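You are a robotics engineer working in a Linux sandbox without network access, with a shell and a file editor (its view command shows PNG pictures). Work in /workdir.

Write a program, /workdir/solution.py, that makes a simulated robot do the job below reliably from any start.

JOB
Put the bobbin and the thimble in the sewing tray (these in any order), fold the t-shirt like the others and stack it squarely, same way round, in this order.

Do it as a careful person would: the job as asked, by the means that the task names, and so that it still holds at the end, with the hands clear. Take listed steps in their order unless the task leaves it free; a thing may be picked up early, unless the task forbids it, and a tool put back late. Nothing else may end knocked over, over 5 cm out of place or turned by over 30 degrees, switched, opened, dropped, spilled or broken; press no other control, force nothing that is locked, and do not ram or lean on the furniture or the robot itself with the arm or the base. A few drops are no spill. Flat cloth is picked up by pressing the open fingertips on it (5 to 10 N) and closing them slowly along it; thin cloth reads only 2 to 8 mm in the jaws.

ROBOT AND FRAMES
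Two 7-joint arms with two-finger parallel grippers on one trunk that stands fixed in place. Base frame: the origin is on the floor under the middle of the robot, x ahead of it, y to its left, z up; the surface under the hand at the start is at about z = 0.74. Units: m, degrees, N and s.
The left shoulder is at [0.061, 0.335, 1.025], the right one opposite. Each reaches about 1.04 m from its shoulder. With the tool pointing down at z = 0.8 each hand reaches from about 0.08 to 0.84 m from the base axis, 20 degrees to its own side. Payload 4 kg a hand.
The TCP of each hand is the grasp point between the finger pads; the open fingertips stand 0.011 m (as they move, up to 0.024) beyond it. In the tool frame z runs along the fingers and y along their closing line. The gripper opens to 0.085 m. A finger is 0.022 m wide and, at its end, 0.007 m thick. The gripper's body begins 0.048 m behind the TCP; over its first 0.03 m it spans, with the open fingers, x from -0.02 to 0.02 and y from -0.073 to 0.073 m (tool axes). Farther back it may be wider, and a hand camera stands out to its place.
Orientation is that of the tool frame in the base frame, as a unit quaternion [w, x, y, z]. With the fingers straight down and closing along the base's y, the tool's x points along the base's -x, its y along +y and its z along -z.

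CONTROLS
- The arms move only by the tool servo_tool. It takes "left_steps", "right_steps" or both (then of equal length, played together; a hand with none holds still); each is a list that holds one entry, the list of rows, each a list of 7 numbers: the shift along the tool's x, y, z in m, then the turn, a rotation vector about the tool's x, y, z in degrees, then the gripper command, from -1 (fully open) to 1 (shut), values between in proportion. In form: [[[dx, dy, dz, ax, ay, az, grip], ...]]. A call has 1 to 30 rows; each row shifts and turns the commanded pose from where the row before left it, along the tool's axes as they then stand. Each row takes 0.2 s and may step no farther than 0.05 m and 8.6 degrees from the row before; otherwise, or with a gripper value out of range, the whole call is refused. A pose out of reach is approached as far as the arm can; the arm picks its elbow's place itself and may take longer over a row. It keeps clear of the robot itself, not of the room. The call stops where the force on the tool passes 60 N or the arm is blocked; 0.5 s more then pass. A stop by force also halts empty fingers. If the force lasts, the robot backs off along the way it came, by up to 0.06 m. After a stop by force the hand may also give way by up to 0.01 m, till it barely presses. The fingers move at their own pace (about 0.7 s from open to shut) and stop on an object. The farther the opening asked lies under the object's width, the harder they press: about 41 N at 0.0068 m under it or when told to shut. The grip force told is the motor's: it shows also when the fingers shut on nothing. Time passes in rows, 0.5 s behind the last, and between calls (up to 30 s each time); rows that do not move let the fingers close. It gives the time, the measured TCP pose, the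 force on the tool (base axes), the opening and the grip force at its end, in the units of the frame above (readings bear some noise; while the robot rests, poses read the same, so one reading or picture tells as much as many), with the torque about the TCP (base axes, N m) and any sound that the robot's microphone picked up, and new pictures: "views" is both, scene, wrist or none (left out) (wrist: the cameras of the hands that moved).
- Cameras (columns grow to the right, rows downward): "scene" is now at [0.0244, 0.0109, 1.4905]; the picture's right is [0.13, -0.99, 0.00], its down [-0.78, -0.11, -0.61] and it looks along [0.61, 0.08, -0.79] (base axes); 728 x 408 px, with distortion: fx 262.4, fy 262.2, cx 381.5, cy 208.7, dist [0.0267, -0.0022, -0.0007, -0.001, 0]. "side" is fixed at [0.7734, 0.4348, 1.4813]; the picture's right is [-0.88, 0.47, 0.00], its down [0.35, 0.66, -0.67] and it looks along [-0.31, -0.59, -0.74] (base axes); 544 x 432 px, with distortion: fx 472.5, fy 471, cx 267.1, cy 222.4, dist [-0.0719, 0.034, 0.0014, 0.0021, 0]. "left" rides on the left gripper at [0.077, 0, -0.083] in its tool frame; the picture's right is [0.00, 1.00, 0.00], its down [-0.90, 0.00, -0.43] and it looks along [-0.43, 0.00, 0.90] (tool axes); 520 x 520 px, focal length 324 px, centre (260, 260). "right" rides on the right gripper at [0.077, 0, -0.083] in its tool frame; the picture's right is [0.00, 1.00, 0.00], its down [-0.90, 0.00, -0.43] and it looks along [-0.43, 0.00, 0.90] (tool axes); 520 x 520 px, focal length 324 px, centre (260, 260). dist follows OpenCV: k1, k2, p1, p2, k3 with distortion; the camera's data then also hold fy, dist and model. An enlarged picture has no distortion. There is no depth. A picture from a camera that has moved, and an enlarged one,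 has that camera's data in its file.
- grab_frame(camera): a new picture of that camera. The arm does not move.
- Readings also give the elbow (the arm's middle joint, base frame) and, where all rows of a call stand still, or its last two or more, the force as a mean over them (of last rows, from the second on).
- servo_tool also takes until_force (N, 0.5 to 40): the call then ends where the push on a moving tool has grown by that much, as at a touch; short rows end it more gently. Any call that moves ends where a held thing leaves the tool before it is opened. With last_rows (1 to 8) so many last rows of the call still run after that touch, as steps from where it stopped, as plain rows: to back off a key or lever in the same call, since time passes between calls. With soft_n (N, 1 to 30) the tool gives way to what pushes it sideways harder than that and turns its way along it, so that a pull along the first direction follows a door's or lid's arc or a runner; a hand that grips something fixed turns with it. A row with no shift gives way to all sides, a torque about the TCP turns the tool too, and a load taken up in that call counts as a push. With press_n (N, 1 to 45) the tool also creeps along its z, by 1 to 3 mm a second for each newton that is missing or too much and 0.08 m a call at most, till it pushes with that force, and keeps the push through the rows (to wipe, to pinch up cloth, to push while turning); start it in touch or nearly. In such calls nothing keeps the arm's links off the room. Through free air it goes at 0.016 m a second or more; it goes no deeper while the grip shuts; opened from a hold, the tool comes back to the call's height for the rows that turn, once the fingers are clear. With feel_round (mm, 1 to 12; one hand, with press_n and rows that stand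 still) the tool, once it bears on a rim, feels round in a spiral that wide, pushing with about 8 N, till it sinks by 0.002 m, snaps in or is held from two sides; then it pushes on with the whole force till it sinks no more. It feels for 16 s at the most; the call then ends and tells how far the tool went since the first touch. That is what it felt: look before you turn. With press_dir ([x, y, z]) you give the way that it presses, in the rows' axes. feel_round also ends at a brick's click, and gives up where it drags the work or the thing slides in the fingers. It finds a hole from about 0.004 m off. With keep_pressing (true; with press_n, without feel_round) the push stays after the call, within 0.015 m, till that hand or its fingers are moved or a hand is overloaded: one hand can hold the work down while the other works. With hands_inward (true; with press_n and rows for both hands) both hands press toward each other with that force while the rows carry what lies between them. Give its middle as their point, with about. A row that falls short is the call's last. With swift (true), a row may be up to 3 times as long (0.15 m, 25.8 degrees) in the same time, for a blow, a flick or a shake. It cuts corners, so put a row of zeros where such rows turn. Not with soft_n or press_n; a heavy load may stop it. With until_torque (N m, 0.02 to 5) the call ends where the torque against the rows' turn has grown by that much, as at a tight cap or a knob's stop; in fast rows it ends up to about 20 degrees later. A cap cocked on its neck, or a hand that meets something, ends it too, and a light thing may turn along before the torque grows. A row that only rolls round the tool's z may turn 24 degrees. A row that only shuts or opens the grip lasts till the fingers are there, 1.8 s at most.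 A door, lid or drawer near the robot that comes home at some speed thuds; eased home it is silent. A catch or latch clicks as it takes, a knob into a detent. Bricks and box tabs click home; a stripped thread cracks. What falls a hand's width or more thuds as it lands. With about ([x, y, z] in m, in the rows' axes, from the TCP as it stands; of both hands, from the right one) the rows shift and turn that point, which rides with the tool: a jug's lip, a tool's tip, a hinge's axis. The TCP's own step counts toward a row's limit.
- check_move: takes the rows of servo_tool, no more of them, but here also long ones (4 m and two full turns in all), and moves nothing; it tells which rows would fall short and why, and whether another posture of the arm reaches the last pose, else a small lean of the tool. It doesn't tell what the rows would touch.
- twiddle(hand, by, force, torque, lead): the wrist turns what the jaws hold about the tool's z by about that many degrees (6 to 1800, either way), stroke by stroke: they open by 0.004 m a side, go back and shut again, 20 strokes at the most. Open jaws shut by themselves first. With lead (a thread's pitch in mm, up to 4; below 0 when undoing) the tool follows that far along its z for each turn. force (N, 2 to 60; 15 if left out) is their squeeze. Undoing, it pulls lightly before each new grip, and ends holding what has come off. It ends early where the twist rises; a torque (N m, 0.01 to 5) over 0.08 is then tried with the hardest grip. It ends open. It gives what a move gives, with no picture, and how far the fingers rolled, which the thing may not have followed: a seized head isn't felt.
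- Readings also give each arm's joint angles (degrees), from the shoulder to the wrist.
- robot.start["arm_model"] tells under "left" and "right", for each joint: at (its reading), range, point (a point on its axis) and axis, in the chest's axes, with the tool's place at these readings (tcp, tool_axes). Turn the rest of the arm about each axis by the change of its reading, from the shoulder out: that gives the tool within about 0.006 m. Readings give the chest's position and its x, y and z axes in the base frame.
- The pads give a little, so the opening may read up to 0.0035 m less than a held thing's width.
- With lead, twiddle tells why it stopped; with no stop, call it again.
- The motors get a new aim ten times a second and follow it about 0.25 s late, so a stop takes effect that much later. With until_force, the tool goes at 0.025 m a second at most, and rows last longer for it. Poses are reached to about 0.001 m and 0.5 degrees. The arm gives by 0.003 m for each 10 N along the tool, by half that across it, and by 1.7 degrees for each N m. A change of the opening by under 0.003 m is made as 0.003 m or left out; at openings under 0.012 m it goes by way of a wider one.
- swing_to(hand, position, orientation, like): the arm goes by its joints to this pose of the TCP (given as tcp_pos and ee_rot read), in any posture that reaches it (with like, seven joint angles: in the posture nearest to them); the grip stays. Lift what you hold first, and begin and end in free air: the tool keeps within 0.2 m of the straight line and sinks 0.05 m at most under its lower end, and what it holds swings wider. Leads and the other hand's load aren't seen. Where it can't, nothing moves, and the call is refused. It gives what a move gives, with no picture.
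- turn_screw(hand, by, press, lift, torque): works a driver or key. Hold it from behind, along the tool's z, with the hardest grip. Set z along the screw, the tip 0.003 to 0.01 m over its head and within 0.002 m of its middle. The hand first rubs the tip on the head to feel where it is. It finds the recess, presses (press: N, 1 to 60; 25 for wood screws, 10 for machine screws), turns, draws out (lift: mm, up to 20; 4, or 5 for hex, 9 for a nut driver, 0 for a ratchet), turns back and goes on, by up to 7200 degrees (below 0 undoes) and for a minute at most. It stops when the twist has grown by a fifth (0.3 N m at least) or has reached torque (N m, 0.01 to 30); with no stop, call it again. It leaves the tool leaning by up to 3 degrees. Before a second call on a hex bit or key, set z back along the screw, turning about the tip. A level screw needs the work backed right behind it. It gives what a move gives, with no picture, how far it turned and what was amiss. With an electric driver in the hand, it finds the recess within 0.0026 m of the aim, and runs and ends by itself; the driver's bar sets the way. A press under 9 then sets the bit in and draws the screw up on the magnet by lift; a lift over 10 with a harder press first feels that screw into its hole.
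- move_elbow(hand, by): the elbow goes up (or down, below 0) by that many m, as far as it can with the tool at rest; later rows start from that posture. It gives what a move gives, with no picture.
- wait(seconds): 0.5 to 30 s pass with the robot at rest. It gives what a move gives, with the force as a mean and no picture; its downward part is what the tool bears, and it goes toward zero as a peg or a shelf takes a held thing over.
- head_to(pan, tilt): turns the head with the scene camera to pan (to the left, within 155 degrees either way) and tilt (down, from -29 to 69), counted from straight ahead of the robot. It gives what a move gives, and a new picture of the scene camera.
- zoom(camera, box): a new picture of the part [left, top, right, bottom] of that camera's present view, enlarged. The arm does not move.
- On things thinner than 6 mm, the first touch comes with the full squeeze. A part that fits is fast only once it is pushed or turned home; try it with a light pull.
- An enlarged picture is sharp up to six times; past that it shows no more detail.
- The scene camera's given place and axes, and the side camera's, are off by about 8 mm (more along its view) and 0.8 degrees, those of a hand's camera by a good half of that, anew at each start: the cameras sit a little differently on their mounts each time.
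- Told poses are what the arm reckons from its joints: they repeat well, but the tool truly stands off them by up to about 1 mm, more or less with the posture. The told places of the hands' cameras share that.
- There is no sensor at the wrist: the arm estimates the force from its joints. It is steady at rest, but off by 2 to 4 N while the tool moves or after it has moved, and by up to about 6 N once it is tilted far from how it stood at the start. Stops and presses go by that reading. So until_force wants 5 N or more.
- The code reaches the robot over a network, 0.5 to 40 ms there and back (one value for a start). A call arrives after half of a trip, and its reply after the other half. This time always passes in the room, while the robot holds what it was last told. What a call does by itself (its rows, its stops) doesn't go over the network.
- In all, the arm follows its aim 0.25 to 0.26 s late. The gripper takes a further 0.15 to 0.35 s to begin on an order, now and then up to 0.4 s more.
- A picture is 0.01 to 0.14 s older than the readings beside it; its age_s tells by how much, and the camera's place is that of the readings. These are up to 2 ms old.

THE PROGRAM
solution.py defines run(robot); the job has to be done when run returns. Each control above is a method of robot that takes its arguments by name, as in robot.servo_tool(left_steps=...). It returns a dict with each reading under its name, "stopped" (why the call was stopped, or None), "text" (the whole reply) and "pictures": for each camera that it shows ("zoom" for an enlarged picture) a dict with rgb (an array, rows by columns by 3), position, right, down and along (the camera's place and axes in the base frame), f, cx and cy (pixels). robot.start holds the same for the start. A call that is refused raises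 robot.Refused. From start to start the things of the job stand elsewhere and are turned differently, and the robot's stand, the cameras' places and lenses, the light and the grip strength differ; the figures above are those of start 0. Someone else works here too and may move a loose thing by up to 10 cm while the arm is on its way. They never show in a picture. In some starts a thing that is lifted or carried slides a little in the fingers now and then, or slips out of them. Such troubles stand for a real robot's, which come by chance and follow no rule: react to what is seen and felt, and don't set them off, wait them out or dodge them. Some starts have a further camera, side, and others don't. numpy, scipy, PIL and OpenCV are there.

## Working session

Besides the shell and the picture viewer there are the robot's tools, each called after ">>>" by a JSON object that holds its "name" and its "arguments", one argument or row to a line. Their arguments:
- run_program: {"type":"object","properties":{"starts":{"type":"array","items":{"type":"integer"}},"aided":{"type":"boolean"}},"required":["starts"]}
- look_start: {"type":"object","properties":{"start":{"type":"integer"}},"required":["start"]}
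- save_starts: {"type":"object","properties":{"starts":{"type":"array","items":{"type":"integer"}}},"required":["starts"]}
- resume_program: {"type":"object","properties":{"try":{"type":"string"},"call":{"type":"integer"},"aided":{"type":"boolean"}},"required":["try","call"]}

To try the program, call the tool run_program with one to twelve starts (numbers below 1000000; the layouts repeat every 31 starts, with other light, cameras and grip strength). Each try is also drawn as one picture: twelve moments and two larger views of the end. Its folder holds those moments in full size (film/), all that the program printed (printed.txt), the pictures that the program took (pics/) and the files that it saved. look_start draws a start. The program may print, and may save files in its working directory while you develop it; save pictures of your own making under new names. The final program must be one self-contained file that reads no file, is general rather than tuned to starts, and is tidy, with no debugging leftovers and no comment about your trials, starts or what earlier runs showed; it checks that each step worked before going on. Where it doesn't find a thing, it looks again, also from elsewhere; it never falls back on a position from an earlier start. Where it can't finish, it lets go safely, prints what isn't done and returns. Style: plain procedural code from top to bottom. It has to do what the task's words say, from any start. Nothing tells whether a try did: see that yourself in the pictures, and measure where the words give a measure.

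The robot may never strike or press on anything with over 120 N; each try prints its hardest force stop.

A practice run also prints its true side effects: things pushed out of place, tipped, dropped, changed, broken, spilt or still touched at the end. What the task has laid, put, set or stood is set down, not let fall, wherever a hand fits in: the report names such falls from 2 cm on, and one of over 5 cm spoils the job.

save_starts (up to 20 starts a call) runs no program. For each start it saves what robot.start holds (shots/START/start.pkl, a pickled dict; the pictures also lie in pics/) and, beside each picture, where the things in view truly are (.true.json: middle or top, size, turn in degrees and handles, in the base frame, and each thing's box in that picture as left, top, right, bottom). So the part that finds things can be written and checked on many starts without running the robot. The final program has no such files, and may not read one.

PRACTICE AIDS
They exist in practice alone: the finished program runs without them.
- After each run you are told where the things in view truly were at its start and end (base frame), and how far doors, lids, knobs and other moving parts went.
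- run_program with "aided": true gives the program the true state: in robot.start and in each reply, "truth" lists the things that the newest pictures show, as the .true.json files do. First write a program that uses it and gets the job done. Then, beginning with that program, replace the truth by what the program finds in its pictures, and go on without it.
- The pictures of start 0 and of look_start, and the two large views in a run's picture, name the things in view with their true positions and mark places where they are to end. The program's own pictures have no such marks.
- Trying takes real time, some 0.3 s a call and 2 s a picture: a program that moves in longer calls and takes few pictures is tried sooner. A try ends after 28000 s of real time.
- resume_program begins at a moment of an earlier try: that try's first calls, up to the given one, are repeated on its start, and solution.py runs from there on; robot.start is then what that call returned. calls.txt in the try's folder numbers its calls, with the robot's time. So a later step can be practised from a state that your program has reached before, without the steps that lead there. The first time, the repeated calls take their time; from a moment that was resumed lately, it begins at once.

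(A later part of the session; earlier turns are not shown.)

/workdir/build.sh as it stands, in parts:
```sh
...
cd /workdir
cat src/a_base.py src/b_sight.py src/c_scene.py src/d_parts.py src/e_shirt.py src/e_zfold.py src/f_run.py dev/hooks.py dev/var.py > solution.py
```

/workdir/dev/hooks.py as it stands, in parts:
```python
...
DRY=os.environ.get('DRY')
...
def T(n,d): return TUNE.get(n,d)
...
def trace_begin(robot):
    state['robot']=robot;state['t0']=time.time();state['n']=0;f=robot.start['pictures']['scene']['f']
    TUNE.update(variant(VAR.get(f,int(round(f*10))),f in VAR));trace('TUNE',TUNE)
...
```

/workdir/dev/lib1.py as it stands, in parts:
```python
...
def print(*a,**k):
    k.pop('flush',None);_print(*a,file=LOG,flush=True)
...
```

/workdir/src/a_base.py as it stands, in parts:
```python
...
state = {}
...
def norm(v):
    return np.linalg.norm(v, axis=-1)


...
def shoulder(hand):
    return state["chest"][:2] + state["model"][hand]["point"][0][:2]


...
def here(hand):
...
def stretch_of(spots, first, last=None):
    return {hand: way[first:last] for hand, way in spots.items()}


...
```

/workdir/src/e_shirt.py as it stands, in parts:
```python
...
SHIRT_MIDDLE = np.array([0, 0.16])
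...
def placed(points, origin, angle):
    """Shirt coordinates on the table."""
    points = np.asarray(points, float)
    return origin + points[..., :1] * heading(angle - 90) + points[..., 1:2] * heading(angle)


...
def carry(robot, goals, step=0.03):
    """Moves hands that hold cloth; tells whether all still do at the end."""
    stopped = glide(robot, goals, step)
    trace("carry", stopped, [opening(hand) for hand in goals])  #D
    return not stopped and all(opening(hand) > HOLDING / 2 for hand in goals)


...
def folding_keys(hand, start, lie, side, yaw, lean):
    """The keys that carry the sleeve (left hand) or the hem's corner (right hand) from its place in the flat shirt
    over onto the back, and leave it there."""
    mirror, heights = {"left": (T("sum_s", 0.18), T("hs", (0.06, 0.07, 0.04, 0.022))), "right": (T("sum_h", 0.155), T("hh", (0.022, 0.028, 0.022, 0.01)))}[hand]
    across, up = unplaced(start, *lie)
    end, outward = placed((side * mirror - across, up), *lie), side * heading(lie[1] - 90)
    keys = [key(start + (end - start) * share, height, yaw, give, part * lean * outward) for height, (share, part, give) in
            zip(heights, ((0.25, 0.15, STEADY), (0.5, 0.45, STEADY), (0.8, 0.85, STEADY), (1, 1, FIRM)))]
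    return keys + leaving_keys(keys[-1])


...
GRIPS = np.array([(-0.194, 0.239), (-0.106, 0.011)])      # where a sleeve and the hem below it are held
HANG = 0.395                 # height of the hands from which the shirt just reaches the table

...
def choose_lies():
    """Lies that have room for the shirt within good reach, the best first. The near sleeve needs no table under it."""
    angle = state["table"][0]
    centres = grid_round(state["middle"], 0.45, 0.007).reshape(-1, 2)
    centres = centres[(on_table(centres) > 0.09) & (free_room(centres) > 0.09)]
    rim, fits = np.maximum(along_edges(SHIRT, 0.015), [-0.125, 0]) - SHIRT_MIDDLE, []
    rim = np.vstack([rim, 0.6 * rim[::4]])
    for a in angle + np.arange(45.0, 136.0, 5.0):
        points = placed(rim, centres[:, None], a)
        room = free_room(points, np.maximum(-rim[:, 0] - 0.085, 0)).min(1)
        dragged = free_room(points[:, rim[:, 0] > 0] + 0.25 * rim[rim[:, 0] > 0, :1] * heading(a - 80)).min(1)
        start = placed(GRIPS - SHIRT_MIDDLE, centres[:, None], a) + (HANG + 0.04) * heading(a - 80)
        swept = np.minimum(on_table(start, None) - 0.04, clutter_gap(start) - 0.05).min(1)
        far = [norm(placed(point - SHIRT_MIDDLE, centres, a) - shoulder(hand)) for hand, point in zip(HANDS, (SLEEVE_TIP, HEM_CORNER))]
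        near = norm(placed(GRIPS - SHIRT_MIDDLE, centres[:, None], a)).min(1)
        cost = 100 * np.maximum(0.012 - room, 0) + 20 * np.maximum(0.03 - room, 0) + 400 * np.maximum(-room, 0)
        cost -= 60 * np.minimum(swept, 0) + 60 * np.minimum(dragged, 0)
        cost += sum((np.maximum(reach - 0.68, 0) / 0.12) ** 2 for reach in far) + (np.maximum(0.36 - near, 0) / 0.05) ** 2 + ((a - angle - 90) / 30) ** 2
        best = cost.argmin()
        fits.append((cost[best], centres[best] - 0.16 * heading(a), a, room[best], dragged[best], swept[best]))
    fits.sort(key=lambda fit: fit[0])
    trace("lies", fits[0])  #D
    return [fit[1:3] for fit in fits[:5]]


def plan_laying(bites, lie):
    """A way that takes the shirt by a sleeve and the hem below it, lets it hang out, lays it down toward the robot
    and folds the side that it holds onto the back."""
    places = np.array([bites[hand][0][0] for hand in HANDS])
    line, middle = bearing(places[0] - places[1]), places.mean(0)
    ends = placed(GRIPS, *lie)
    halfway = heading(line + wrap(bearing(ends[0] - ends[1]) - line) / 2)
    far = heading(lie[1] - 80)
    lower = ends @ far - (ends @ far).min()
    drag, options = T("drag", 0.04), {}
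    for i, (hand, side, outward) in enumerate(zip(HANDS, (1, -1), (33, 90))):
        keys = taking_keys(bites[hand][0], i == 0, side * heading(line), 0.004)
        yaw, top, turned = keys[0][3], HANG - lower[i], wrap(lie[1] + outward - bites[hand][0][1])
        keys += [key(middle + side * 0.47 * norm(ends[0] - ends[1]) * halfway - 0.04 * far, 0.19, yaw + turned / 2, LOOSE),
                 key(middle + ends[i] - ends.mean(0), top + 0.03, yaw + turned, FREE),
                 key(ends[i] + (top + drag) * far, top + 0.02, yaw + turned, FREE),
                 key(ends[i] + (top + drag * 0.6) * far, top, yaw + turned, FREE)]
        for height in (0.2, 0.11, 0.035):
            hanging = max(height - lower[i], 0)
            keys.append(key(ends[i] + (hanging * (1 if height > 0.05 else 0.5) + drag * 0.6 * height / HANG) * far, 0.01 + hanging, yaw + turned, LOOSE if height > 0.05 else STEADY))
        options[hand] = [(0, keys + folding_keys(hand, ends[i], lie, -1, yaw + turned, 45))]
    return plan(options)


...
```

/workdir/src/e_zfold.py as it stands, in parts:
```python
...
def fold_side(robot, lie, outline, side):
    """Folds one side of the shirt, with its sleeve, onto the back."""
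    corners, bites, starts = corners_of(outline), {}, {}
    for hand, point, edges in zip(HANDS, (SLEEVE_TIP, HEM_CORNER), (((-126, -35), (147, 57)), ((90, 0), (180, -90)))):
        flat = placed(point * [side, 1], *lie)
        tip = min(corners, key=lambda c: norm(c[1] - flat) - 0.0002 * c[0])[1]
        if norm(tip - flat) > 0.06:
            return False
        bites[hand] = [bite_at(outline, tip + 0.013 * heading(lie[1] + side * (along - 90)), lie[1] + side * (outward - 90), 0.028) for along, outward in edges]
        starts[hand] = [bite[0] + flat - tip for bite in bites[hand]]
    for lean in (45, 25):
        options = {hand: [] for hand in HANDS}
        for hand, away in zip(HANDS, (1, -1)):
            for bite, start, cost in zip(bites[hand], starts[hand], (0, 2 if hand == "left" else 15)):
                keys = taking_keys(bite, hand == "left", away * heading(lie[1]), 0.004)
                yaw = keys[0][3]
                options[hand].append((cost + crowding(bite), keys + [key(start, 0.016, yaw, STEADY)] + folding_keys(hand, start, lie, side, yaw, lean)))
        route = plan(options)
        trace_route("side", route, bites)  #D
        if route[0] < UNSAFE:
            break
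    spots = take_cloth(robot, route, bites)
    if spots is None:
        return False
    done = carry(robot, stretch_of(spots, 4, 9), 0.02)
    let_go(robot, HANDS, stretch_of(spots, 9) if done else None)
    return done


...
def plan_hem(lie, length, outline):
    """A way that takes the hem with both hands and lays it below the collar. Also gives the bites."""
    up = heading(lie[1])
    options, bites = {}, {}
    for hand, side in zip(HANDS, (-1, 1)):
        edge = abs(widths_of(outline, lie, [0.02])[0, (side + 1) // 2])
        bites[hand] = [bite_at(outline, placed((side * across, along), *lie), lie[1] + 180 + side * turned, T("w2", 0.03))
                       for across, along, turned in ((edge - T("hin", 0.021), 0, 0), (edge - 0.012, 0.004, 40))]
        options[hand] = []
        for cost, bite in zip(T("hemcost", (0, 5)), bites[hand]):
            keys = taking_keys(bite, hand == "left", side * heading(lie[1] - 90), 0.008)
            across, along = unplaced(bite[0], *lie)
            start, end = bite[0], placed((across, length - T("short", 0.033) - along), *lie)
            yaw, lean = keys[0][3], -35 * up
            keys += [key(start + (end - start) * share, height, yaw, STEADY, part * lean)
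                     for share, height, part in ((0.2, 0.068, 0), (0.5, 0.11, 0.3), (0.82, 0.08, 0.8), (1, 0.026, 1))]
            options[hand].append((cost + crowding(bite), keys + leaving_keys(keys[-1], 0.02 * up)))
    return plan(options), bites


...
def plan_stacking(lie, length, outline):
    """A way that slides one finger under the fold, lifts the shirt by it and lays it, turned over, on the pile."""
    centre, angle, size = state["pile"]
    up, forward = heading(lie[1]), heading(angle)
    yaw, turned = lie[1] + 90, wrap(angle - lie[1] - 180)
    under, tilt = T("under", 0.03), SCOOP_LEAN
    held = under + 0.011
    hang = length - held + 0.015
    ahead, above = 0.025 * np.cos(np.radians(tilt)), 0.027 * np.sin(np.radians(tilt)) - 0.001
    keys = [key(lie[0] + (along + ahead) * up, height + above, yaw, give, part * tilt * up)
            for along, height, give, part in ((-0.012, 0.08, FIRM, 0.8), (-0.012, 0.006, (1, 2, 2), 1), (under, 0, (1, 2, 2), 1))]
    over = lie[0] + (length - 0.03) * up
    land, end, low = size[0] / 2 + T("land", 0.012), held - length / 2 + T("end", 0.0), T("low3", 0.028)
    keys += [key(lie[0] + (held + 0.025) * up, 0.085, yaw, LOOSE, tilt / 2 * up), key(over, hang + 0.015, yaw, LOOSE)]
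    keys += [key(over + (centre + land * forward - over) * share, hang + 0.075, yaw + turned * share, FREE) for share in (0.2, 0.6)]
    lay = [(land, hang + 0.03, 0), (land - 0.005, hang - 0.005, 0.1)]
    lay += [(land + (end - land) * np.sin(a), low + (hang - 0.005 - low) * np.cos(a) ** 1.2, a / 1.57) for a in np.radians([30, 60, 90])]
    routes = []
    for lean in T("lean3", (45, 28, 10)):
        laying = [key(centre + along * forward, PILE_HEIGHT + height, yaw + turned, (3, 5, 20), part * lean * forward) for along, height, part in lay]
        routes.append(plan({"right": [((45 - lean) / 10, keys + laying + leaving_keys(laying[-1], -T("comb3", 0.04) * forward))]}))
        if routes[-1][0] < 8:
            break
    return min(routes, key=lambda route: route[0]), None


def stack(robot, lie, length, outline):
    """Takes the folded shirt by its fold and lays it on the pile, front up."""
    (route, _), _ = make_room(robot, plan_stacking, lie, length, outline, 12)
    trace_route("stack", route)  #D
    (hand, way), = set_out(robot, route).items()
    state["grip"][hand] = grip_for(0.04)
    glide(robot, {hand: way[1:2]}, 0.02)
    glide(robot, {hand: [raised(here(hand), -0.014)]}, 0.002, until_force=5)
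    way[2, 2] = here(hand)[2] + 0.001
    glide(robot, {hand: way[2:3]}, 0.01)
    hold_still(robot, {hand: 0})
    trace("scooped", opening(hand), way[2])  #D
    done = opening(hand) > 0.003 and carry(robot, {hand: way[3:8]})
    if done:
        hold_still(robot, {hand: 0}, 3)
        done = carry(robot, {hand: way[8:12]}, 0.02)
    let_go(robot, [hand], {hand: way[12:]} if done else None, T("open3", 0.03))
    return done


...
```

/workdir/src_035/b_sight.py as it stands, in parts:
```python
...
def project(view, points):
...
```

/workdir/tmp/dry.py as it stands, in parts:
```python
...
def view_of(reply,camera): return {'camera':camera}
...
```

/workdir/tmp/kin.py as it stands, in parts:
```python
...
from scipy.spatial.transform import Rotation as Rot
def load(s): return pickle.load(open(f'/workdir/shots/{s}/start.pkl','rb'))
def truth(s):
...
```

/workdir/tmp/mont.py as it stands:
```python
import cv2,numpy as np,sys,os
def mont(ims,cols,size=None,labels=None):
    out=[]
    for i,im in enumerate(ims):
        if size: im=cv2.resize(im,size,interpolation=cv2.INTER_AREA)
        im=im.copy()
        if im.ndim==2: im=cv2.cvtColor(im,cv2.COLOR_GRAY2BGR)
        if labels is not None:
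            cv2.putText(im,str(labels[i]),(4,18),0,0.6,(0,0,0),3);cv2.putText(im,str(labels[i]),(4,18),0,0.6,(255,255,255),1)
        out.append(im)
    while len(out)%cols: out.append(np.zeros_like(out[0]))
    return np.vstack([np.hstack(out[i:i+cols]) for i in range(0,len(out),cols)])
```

View /workdir/tmp/a.png

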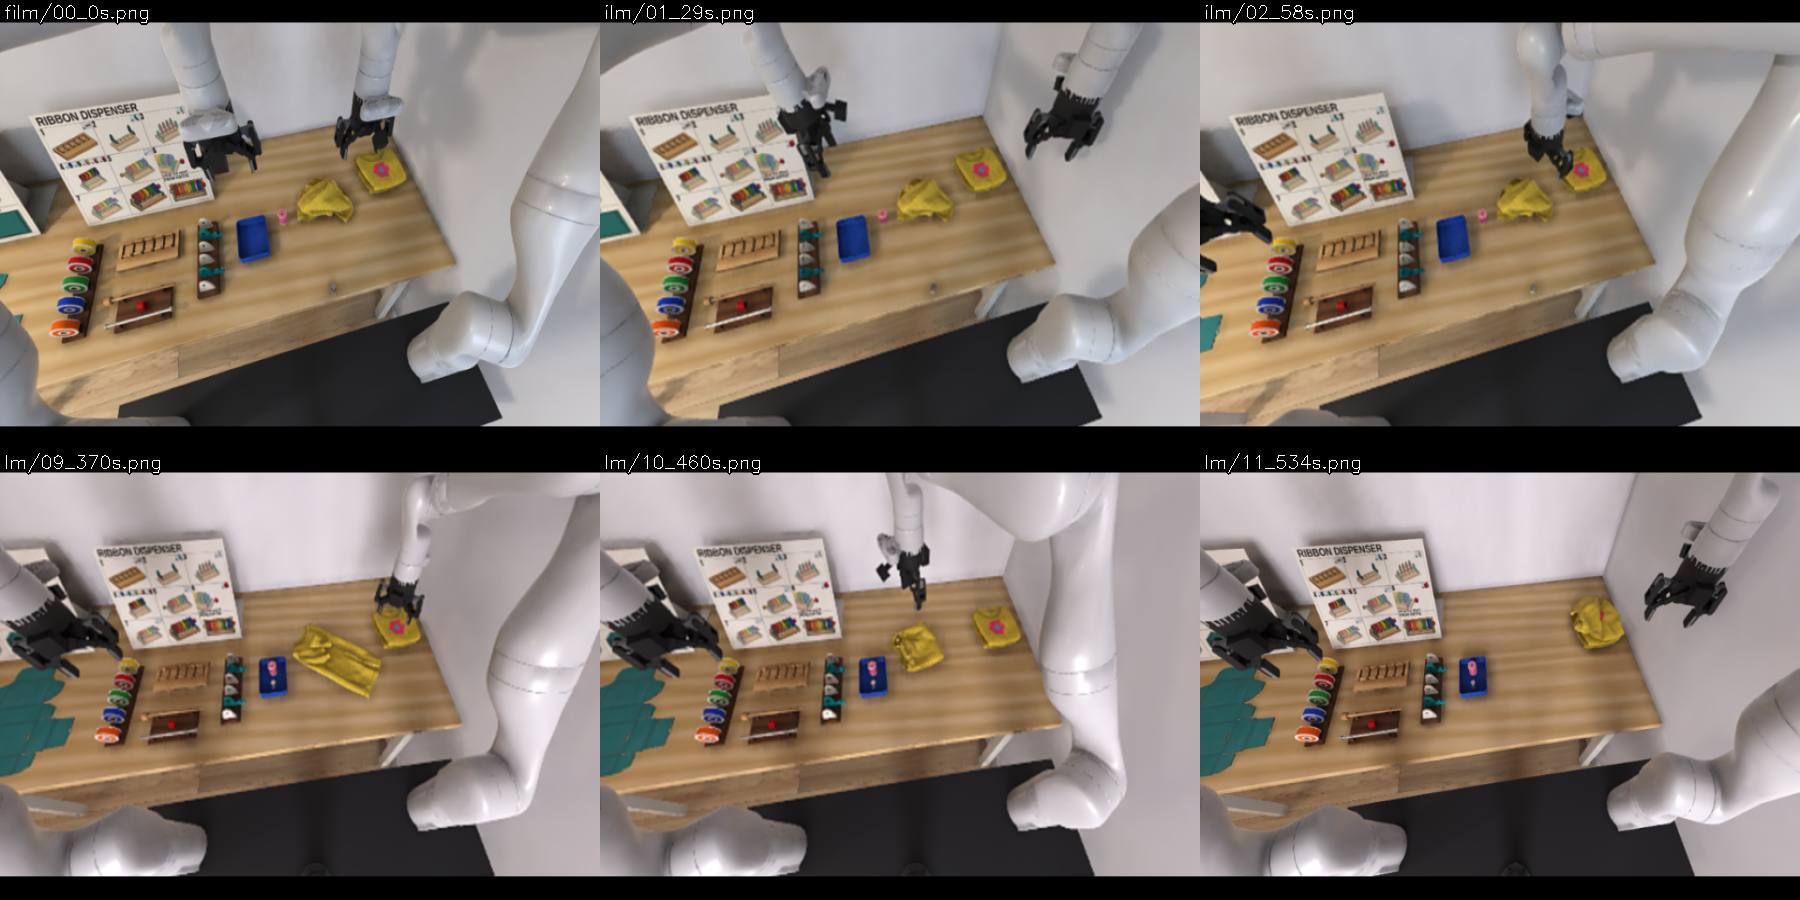

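```bash
cd /workdir && python3 - <<'EOF'
import sys; sys.path.insert(0,'/workdir/tmp')
from mont import *
import glob
fs=sorted(glob.glob('/workdir/runs/039_start303/film/*'))[9:12]
ims=[cv2.imread(f) for f in fs];print(ims[0].shape)
h,w=ims[0].shape[:2]
cv2.imwrite('/workdir/tmp/a.png',mont([cv2.resize(i[int(h*.15):int(h*.55),int(w*.4):int(w*.8)],(500,375),interpolation=cv2.INTER_CUBIC) for i in ims],3,None,[f[-14:] for f in fs]))
EOF
cat src/c_scene.py
```

```text
(400, 640, 3)


# ---------------------------------------------------------------- the table and what is on it

TRAY_HEIGHT = 0.028
PILE_HEIGHT = 0.04


def find_table(views):
    """Finds the table's direction, the walls that stand at its edges and its front edge."""
    grid = grid_round(state["middle"], 0.85, 0.004)
    points = at_height(grid, 0.0)
    edges, outward, warmths = [], [], []
    for view in views:
        warmth = np.clip(sample(view, "yellow", points) + sample(view, "red", points), 0.1, 0.62)
        slope = np.nan_to_num(-np.stack(np.gradient(cv2.GaussianBlur(warmth, (0, 0), 1.5)), -1))
        edge = (norm(slope) > 0.04) & (norm(grid - view["position"][:2]) < 2.2 * (view["position"][2] - TABLE_Z))
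        edge &= norm(slope) > 0.85 * ndimage.maximum_filter(norm(slope), 3)
        edges.append(grid[edge])
        outward.append(bearing(slope[edge]))
        warmths.append(warmth)
    edges, outward = np.vstack(edges), np.concatenate(outward)
    warm = cv2.erode(np.nan_to_num(np.fmin.reduce(warmths)), np.ones((7, 7))) > 0.48
    wood = max(blobs(warm & (norm(grid - state["middle"]) < 0.5), grid), key=len)[::5]

    known = {90 * round(wrap(bearing(-normal) - state["table"][0]) / 90): -offset for normal, offset in state["walls"]}

    def wall_toward(angle, side):
        """The longest straight border between wood and grey with no wood beyond it: its length and its offset."""
        offsets = edges[abs(wrap(outward - angle - side)) < 15] @ heading(angle + side)
        offsets = offsets[offsets > np.percentile(wood @ heading(angle + side), 98) - 0.01]
        if side in known or -side in known:
            offsets = offsets[abs(offsets - known.get(side, np.inf)) < 0.07]
        if len(offsets) < 20:
            return 0, 0.0, side
        counts = np.exp(-((offsets[::5, None] - offsets) / 0.007) ** 2).sum(1)
        return counts.max(), np.median(offsets[abs(offsets - offsets[::5][counts.argmax()]) < 0.01]), side

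    fits = []
    for angle in state["table"][0] + np.arange(-4, 4, 0.2) if known else bearing(state["middle"]) + np.arange(-50, 50, 0.5):
        back, side = wall_toward(angle, 0), max(wall_toward(angle, -90), wall_toward(angle, 90))
        fits.append((np.sqrt(back[0]) + np.sqrt(side[0]), angle, back, side))
    _, angle, *found = max(fits)
    walls = {side: offset - 0.025 for side, offset in known.items()} | {side: offset for length, offset, side in found if length > 25}
    if 0 not in walls:
        raise GiveUp("the table's far edge is not to be seen")
    state["walls"] = [(-heading(angle + side), -walls[side]) for side in sorted(walls, key=abs)]

    depths = -state["walls"][0][1] - np.arange(0.4, 0.9, 0.002)
    across = state["middle"] @ heading(angle + 90) + np.arange(-0.5, 0.5, 0.005)
    strip = depths[:, None, None] * heading(angle) + across[:, None] * heading(angle + 90)
    steps = []
    for view in views:
        colour = np.stack([sample(view, layer, at_height(strip, 0.0)) for layer in ("bright", "yellow", "red")], -1)
        step = np.minimum(norm((np.roll(colour, 3, 0) - np.roll(colour, -3, 0)) * [1, 2, 2]), 0.25)
        steps.append(step * np.roll(sample(view, "bare", at_height(strip, 0.0)), 4, 0))
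    steps = np.where(on_table(strip, None) > 0, steps, np.nan)
    score = np.nansum(steps, (0, 2)) / (np.isfinite(steps).sum((0, 2)) + 40)
    state["table"] = angle, depths[5:-5][score[5:-5].argmax()]


def blobs(mask, grid):
    """The pieces of a mask over a grid, each as its points."""
    labels, count = ndimage.label(mask)
    return [grid[box][labels[box] == i + 1] for i, box in enumerate(ndimage.find_objects(labels))]


def find_work(views):
    """The middle of the cloth on the table, roughly."""
    grid = grid_round((0.6, 0.0), 0.9, 0.005)
    cloth = cv2.erode(agreed(views, "cloth", at_height(grid, 0.02)), np.ones((7, 7))) > 0.5
    pieces = [piece for piece in blobs(cloth, grid) if len(piece) > 120]
    return np.vstack(pieces).mean(0) if pieces else None


def on_table(points, front=0.0):
    """How far inside the walls the points lie and, unless front is None, inside the front edge moved out by that."""
    gaps = [points @ normal - offset for normal, offset in state["walls"]]
    if front is not None:
        gaps.append(points @ heading(state["table"][0]) - state["table"][1] + front)
    return np.min(gaps, 0)


# A "box" is a rectangle on the table: its middle, the direction of its length, and its length and width.

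def box_gap(points, box):
    """How far the points lie outside the box; below 0 inside it."""
    centre, angle, size = box
    beyond = abs((points - centre) @ np.array([heading(angle), heading(angle + 90)]).T) - np.asarray(size) / 2
    return norm(np.maximum(beyond, 0)) + np.minimum(beyond.max(-1), 0)


def find_tray(views, near, within):
    """The box of the tray's rim, or None."""
    grid = grid_round(near, within, 0.002)
    blue = ndimage.binary_closing(agreed(views, "blue", at_height(grid, TRAY_HEIGHT)) > 0.5, iterations=2)
    pieces = [piece for piece in blobs(ndimage.binary_fill_holes(blue), grid) if 2000 < len(piece) < 5000]
    if not pieces:
        return None
    centre, size, angle = cv2.minAreaRect(min(pieces, key=lambda piece: norm(piece.mean(0) - near)).astype(np.float32))
    return np.array(centre), angle + 90 * (size[1] > size[0]), np.sort(size)[::-1]


def find_pile(views, near, within):
    """The box of the top shirt of the pile, lengthwise toward its collar, or None."""
    grid = grid_round(near, within, 0.002)
    prints = [piece.mean(0) for piece in blobs(agreed(views, "pink", at_height(grid, PILE_HEIGHT - 0.004)) > 0.5, grid) if len(piece) > 220]
    round_it = 0.05 * heading(np.arange(0, 360, 5.0))[None]
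    prints = [place for place in prints if agreed(views, "cloth", at_height(place + round_it, PILE_HEIGHT - 0.004)).mean() > 0.8]
    if not prints:
        return None
    centre = flower = min(prints, key=lambda place: norm(place - near))
    out, across = np.arange(0.06, 0.125, 0.001), np.arange(-0.06, 0.061, 0.003)

    def border(angle):
        """How sharply the cloth ends in that direction, and where."""
        strip = centre + out[:, None, None] * heading(angle) + across[:, None] * heading(angle + 90)
        share = agreed(views, "cloth", at_height(strip, PILE_HEIGHT - 0.01)).mean(1)
        drop = -np.gradient(ndimage.gaussian_filter1d(share, 2.0))
        return drop.max(), out[drop.argmax()]

    for _ in range(2):
        borders = np.array([border(angle) for angle in range(360)]).reshape(4, 90, 2)
        angle = int(ndimage.gaussian_filter1d(borders[..., 0].sum(0), 2.0, mode="wrap").argmax())
        reaches = borders[:, angle, 1]
        centre = centre + reaches @ heading(angle + np.arange(0, 360, 90)) / 2
    sizes = reaches + np.roll(reaches, 2)

    # The collar's seams show as fine lines on one side of the print.
    seams = np.zeros(4)
    for side, view in itertools.product(range(4), views):
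        ring = flower + np.arange(0.039, 0.06, 0.001)[:, None, None] * heading(angle + 90 * side + np.arange(-25, 25, 1.0))
        shade = cv2.GaussianBlur(sample(view, "bright", at_height(ring, PILE_HEIGHT - 0.004)), (0, 0), 4, sigmaY=1)
        seams[side] += np.nan_to_num(abs(np.diff(shade, 2, axis=0)).mean(), nan=0.002)
    side = int(seams.argmax())
    trace("pile", centre, angle + 90 * side, sizes, seams * 1000 / len(views), flower - centre)  #D
    return centre, wrap(angle + 90.0 * side), np.array([sizes[side], sizes[side - 1]])


def map_clutter(views):
    """Maps what else stands on the table: a thing can only be where no picture shows the table through it."""
    cell = 0.01
    grid = grid_round(state["middle"], 0.8, cell)
    solid, heights = (on_table(grid) > 0.025) & (box_gap(grid, state["tray"]) > 0.02) & (box_gap(grid, state["pile"]) > 0.02), np.zeros(grid.shape[:2])
    for level in np.arange(0.0, 0.32, cell):
        solid &= np.nan_to_num(np.fmax.reduce([sample(view, "low", at_height(grid, level)) for view in views])) < 0.5
        if level == 0:
            labels = ndimage.label(ndimage.binary_dilation(solid))[0]
            solid &= np.bincount(labels[solid], minlength=labels.max() + 1)[labels] > 30
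        heights[solid] = level + cell
    state["heights"] = grid, heights
    mark_obstacles()


def mark_obstacles():
    """Turns the clutter, the tray and the pile into distances for the arms to keep."""
    grid, heights = state["heights"]
    cell = grid[1, 0, 0] - grid[0, 0, 0]
    heights = np.maximum.reduce([heights, TRAY_HEIGHT * (box_gap(grid, state["tray"]) < 0), PILE_HEIGHT * (box_gap(grid, state["pile"]) < 0)])
    empty = np.arange(0.0, 0.6, cell) >= heights[..., None]
    distances = ndimage.distance_transform_edt(empty) - ndimage.distance_transform_edt(~empty) - np.where(empty, 0.3, -0.7)
    state["clutter"] = at_height(grid[0, 0], 0.0), cell, distances * cell
    state["floor"] = ndimage.distance_transform_edt(state["heights"][1] == 0) * cell - cell / 2


def clutter_gap(points):
    """How far the points on the table lie from the clutter."""
    corner, cell, _ = state["clutter"]
    return ndimage.map_coordinates(state["floor"], np.moveaxis((points - corner[:2]) / cell, -1, 0), order=1, mode="nearest")


def choose_rests():
    """Gives each hand a place to wait, near the robot and away from the work."""
    state["rest"] = {}
    for hand, side in zip(HANDS, (1, -1)):
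        options = []
        for outward, height in itertools.product((20, 5, -10, -25, -40), (0.28, 0.34)):
            place = shoulder(hand) + 0.34 * heading(state["table"][0] + side * outward)
            where = spot(place, height, middle_yaw(hand, place))
            joints = elbow_up(hand, where)
            options.append((min(safety({hand: where[None, None]}, {hand: joints})[0].min(), 1.5), where, joints))
        state["rest"][hand] = max(options, key=lambda option: option[0])[1:]


def see_again(robot, name):
    """Looks closely at the tray or the pile, and from farther off if it is not there, and notes its box. Gives the views."""
    centre, angle, _ = state[name]
    for distance in (0.3, 0.4, 0.5):
        views = []
        for side in (-1, 1):
            views += look(robot, centre, distance, None, 10 * side * heading(angle + 300 * distance))
        box = {"tray": find_tray, "pile": find_pile}[name](views, centre, distance) if views else None
        if box:
            state[name] = box
            return views
    raise GiveUp("the %s is not to be found" % name)


def survey(robot):
    """Looks the table over with all cameras. Finds its edges, the tray, the pile and the clutter; gives the views."""
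    views = [view_of(robot.start, camera) for camera in ("scene",) + HANDS]
    for pan in (0, -35, 35, -70, 70, None):
        state["middle"] = find_work(views)
        if state["middle"] is not None:
            break
        if pan is None:
            raise GiveUp("no shirts are to be seen")
        views.append(view_of(note(robot.head_to(pan=pan, tilt=50)), "scene"))
    find_table(views)
    choose_rests()
    middle, (angle, front) = state["middle"], state["table"]
    state["eye"] = eye = min(HANDS, key=lambda hand: norm(middle - shoulder(hand)))
    other = HANDS[1 - HANDS.index(eye)]
    ahead = heading(angle)
    roomy = max((heading(angle + 90), heading(angle - 90)), key=lambda way: on_table(middle + 0.5 * way))
    edge = middle - ahead * (middle @ ahead - front)
    far, views = [view for view in views if view["camera"] == "scene"], []
    for hand, depth, aside, distance, turned, slant in (
            (other, 0.2, 0.38, 0.42, 0, 0), (other, 0.52, 0.38, 0.44, 0, 20), (other, 0.27, 0.25, 0.38, 75, 0),
            (eye, 0.17, 0.0, 0.42, 0, 0), (eye, 0.52, 0.0, 0.44, 0, 20), (eye, 0.25, 0.17, 0.4, 80, 0), (eye, 0.28, -0.05, 0.34, -60, 5)):
        views += look(robot, edge + depth * ahead + aside * roomy, distance, angle + turned, slant * ahead, hand)
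        if aside == 0 and depth < 0.2:
            far.append(view_of(robot.grab_frame(camera="scene") | {k: state["now"][k] for k in ("left_joint angles", "right_joint angles")}, "scene"))
    calibrate(views)
    for name, finder in (("tray", find_tray), ("pile", find_pile)):
        state[name] = finder(views, middle, 0.7) or finder(far, middle, 0.7) or (middle, angle, None)
    views += see_again(robot, "pile")
    if not find_tray(views, middle, 0.7):
        views += see_again(robot, "tray")
    find_table(views)
    state["doubt"] = 0.005
    map_clutter(views + far)
    choose_rests()
    trace_survey(views + far)  #D
    return views
```

View /workdir/tmp/a.png

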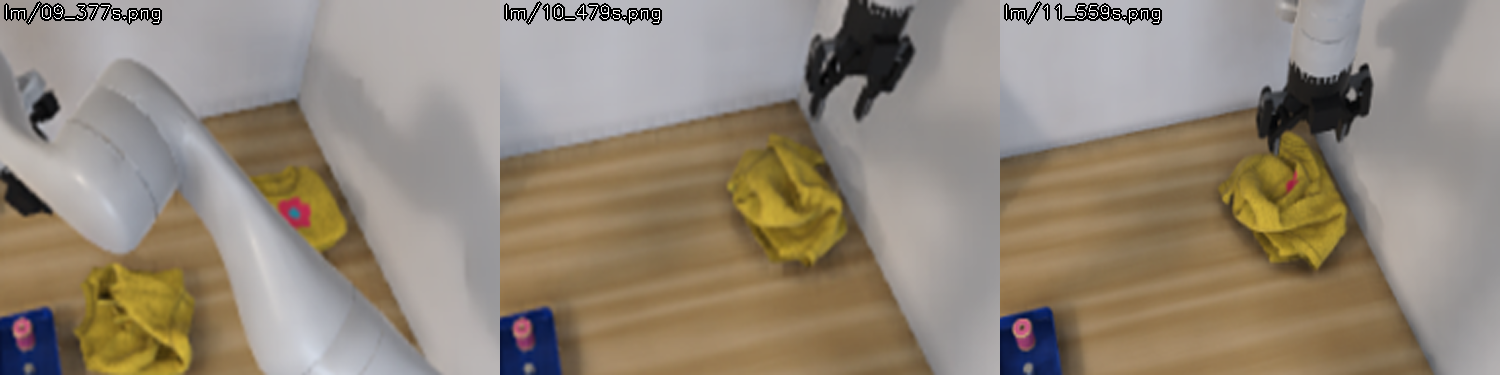

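```bash
cd /workdir && cp -r src src_036 && python3 - <<'EOF'
import re
p='src/e_shirt.py';s=open(p).read()
s=s.replace('''HANG = 0.395 ''','''OVERSHOOT = np.array([(0.024, 0), (0.01, 0)])             # how much farther off than these the shirt comes to lie
HANG = 0.395 ''')
s=s.replace('''    ends = placed(GRIPS, *lie)
''','''    ends = placed(GRIPS - OVERSHOOT, *lie)
''')
s=s.replace("folding_keys(hand, ends[i], lie, -1,","folding_keys(hand, placed(GRIPS[i], *lie), lie, -1,")
s=s.replace('''        near = norm(placed(GRIPS - SHIRT_MIDDLE''','''        hem = norm(placed((0.06, 0) - SHIRT_MIDDLE, centres, a) - shoulder("left"))
        near = norm(placed(GRIPS - SHIRT_MIDDLE''')
s=s.replace("cost += sum((np.maximum(reach - 0.68, 0) / 0.12) ** 2 for reach in far) + (np.maximum(0.36 - near, 0) / 0.05) ** 2 + ((a - angle - 90) / 30) ** 2",
"cost += sum((np.maximum(reach - 0.68, 0) / 0.12) ** 2 for reach in far + [hem])\n        cost += (np.maximum(T(\"near\", 0.32) - near, 0) / 0.05) ** 2 + ((a - angle - 90) / 30) ** 2")
s=s.replace('T("hs", (0.06, 0.07, 0.04, 0.022))','T("hs", (0.06, 0.072, 0.048, 0.028))').replace('T("hh", (0.022, 0.028, 0.022, 0.01))','T("hh", (0.03, 0.04, 0.03, 0.016))').replace('T("sum_h", 0.155)','T("sum_h", 0.15)')
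open(p,'w').write(s)
p='src/e_zfold.py';s=open(p).read()
s=s.replace("lie[1] + side * (outward - 90), 0.028)",'lie[1] + side * (outward - 90), T("w1", 0.028))')
s=s.replace('(0, 2 if hand == "left" else 15)','(0, T("opt1", 8) if hand == "left" else 15)')
s=s.replace('''carry(robot, {hand: way[3:8]})''','''filmed(robot, {hand: way[3:8]}, 0.03, (0, 1, 3, 4))''').replace("carry(robot, {hand: way[8:12]}, 0.02)","filmed(robot, {hand: way[8:12]}, 0.02, (1, 2, 3))")
s=s.replace('-T("comb3", 0.04) * forward','-(under + 0.01) * forward').replace('T("short", 0.033)','T("short", 0.028)').replace('T("end", 0.0)','T("end", -0.004)').replace('T("land", 0.012)','T("land", 0.008)')
open(p,'w').write(s)
p='dev/hooks.py';s=open(p).read()
s=re.sub(r"VAR=\{.*\}\n","",s)
s+='''
def snap(robot,c,half=0.15):
    if DRY: return
    state['k']=state.get('k',0)+1
    for cam in('side','scene'):
        if cam not in robot.start['pictures']: continue
        v=view_of(robot.start,cam);u=project(v,c);h=half*v['lens'][0,0]/((c-v['position'])@v['axes'][:,2]);H,W=v['rgb'].shape[:2];h=min(h,H/2-1);u=np.clip(u,[h,h],[W-h,H-h])
        cv2.imwrite('m%s%02d.jpg'%(cam,state['k']),cv2.resize(robot.zoom(camera=cam,box=[int(u[0]-h),int(u[1]-h),int(u[0]+h),int(u[1]+h)])['pictures']['zoom']['rgb'][...,::-1],(400,400),interpolation=cv2.INTER_AREA))
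def filmed(robot,goals,step,at):
    if not T('film',0): return carry(robot,goals,step)
    first=0
    for k in at:
        ok=carry(robot,stretch_of(goals,first,k+1),step);first=k+1
        c=np.mean([here(h)[:3] for h in goals],0);c[2]=max(c[2]-0.06,0.78);snap(robot,c)
        if not ok: return ok
    return ok
'''
open(p,'w').write(s)
EOF
cat > tmp/mkvar.py <<'EOF'
import sys,pickle,re
st=[int(x) for x in sys.argv[1].split(',')];V={}
for i,s in enumerate(st):
    f=pickle.load(open(f'/workdir/shots/{s}/start.pkl','rb'))['pictures']['scene']['f'];assert f not in V;V[f]=i
t=re.sub(r"VAR=.*\n","",open('/workdir/dev/var.py').read());open('/workdir/dev/var.py','w').write('VAR=%r\n'%V+t)
EOF
cat > dev/var.py <<'EOF'
def variant(v,known):
    return {'film':1,'under':[0.03,0.05][v%2],'w1':[0.021,0.028][v//2%2],'w2':[0.03,0.022,0.026][v//4%3]}
EOF
python3 tmp/mkvar.py 0,1,2,3,4,5,6,7,8,9,11,12; ./build.sh; cat dry.sh dry2.sh tmp/dsum.py; time sh dry.sh 2>&1 | tail -35
```

```text
cd /workdir; ./build.sh; python3 tmp/dry.py 24 10 6 8 28 12 23 16 22 4 9 27 30 15 > tmp/d1.txt 2>&1 &
python3 tmp/dry.py 0 1 2 3 5 7 11 13 17 18 19 20 21 25 26 29 > tmp/d2.txt 2>&1; wait
cd /workdir; ./build.sh; python3 tmp/dry2.py 24 10 6 8 28 12 23 16 22 4 9 27 30 15 29 > tmp/d1.txt 2>&1 &
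python3 tmp/dry2.py 0 1 2 3 5 7 11 13 17 18 19 20 21 25 26 > tmp/d2.txt 2>&1; wait; python3 tmp/dsum.py tmp/d1.txt tmp/d2.txt
import re,sys
for f in sys.argv[1:]:
  for blk in open(f).read().split('=====')[1:]:
    n=blk.split()[0];r=re.findall(r'route (\w+) (\S+) (\{.*?\})',blk)
    print(n,' '.join('%s %.0f%s'%(a,float(b),''.join(re.findall(r'\d',c)) .join('[]') if a in("hem","side") else '') for a,b,c in r),'pat',[round(float(x)) for x in re.findall(r' pat (\S+)',blk)],{k:blk.count(k) for k in('LIMIT','ARMSGAP','SHORT','NOLOOK','GIVEUP','Traceback','tight') if k in blk})
Still running in the background as job /tmp/bash_jobs.1000/3256b433a981 (pid 13612).
```

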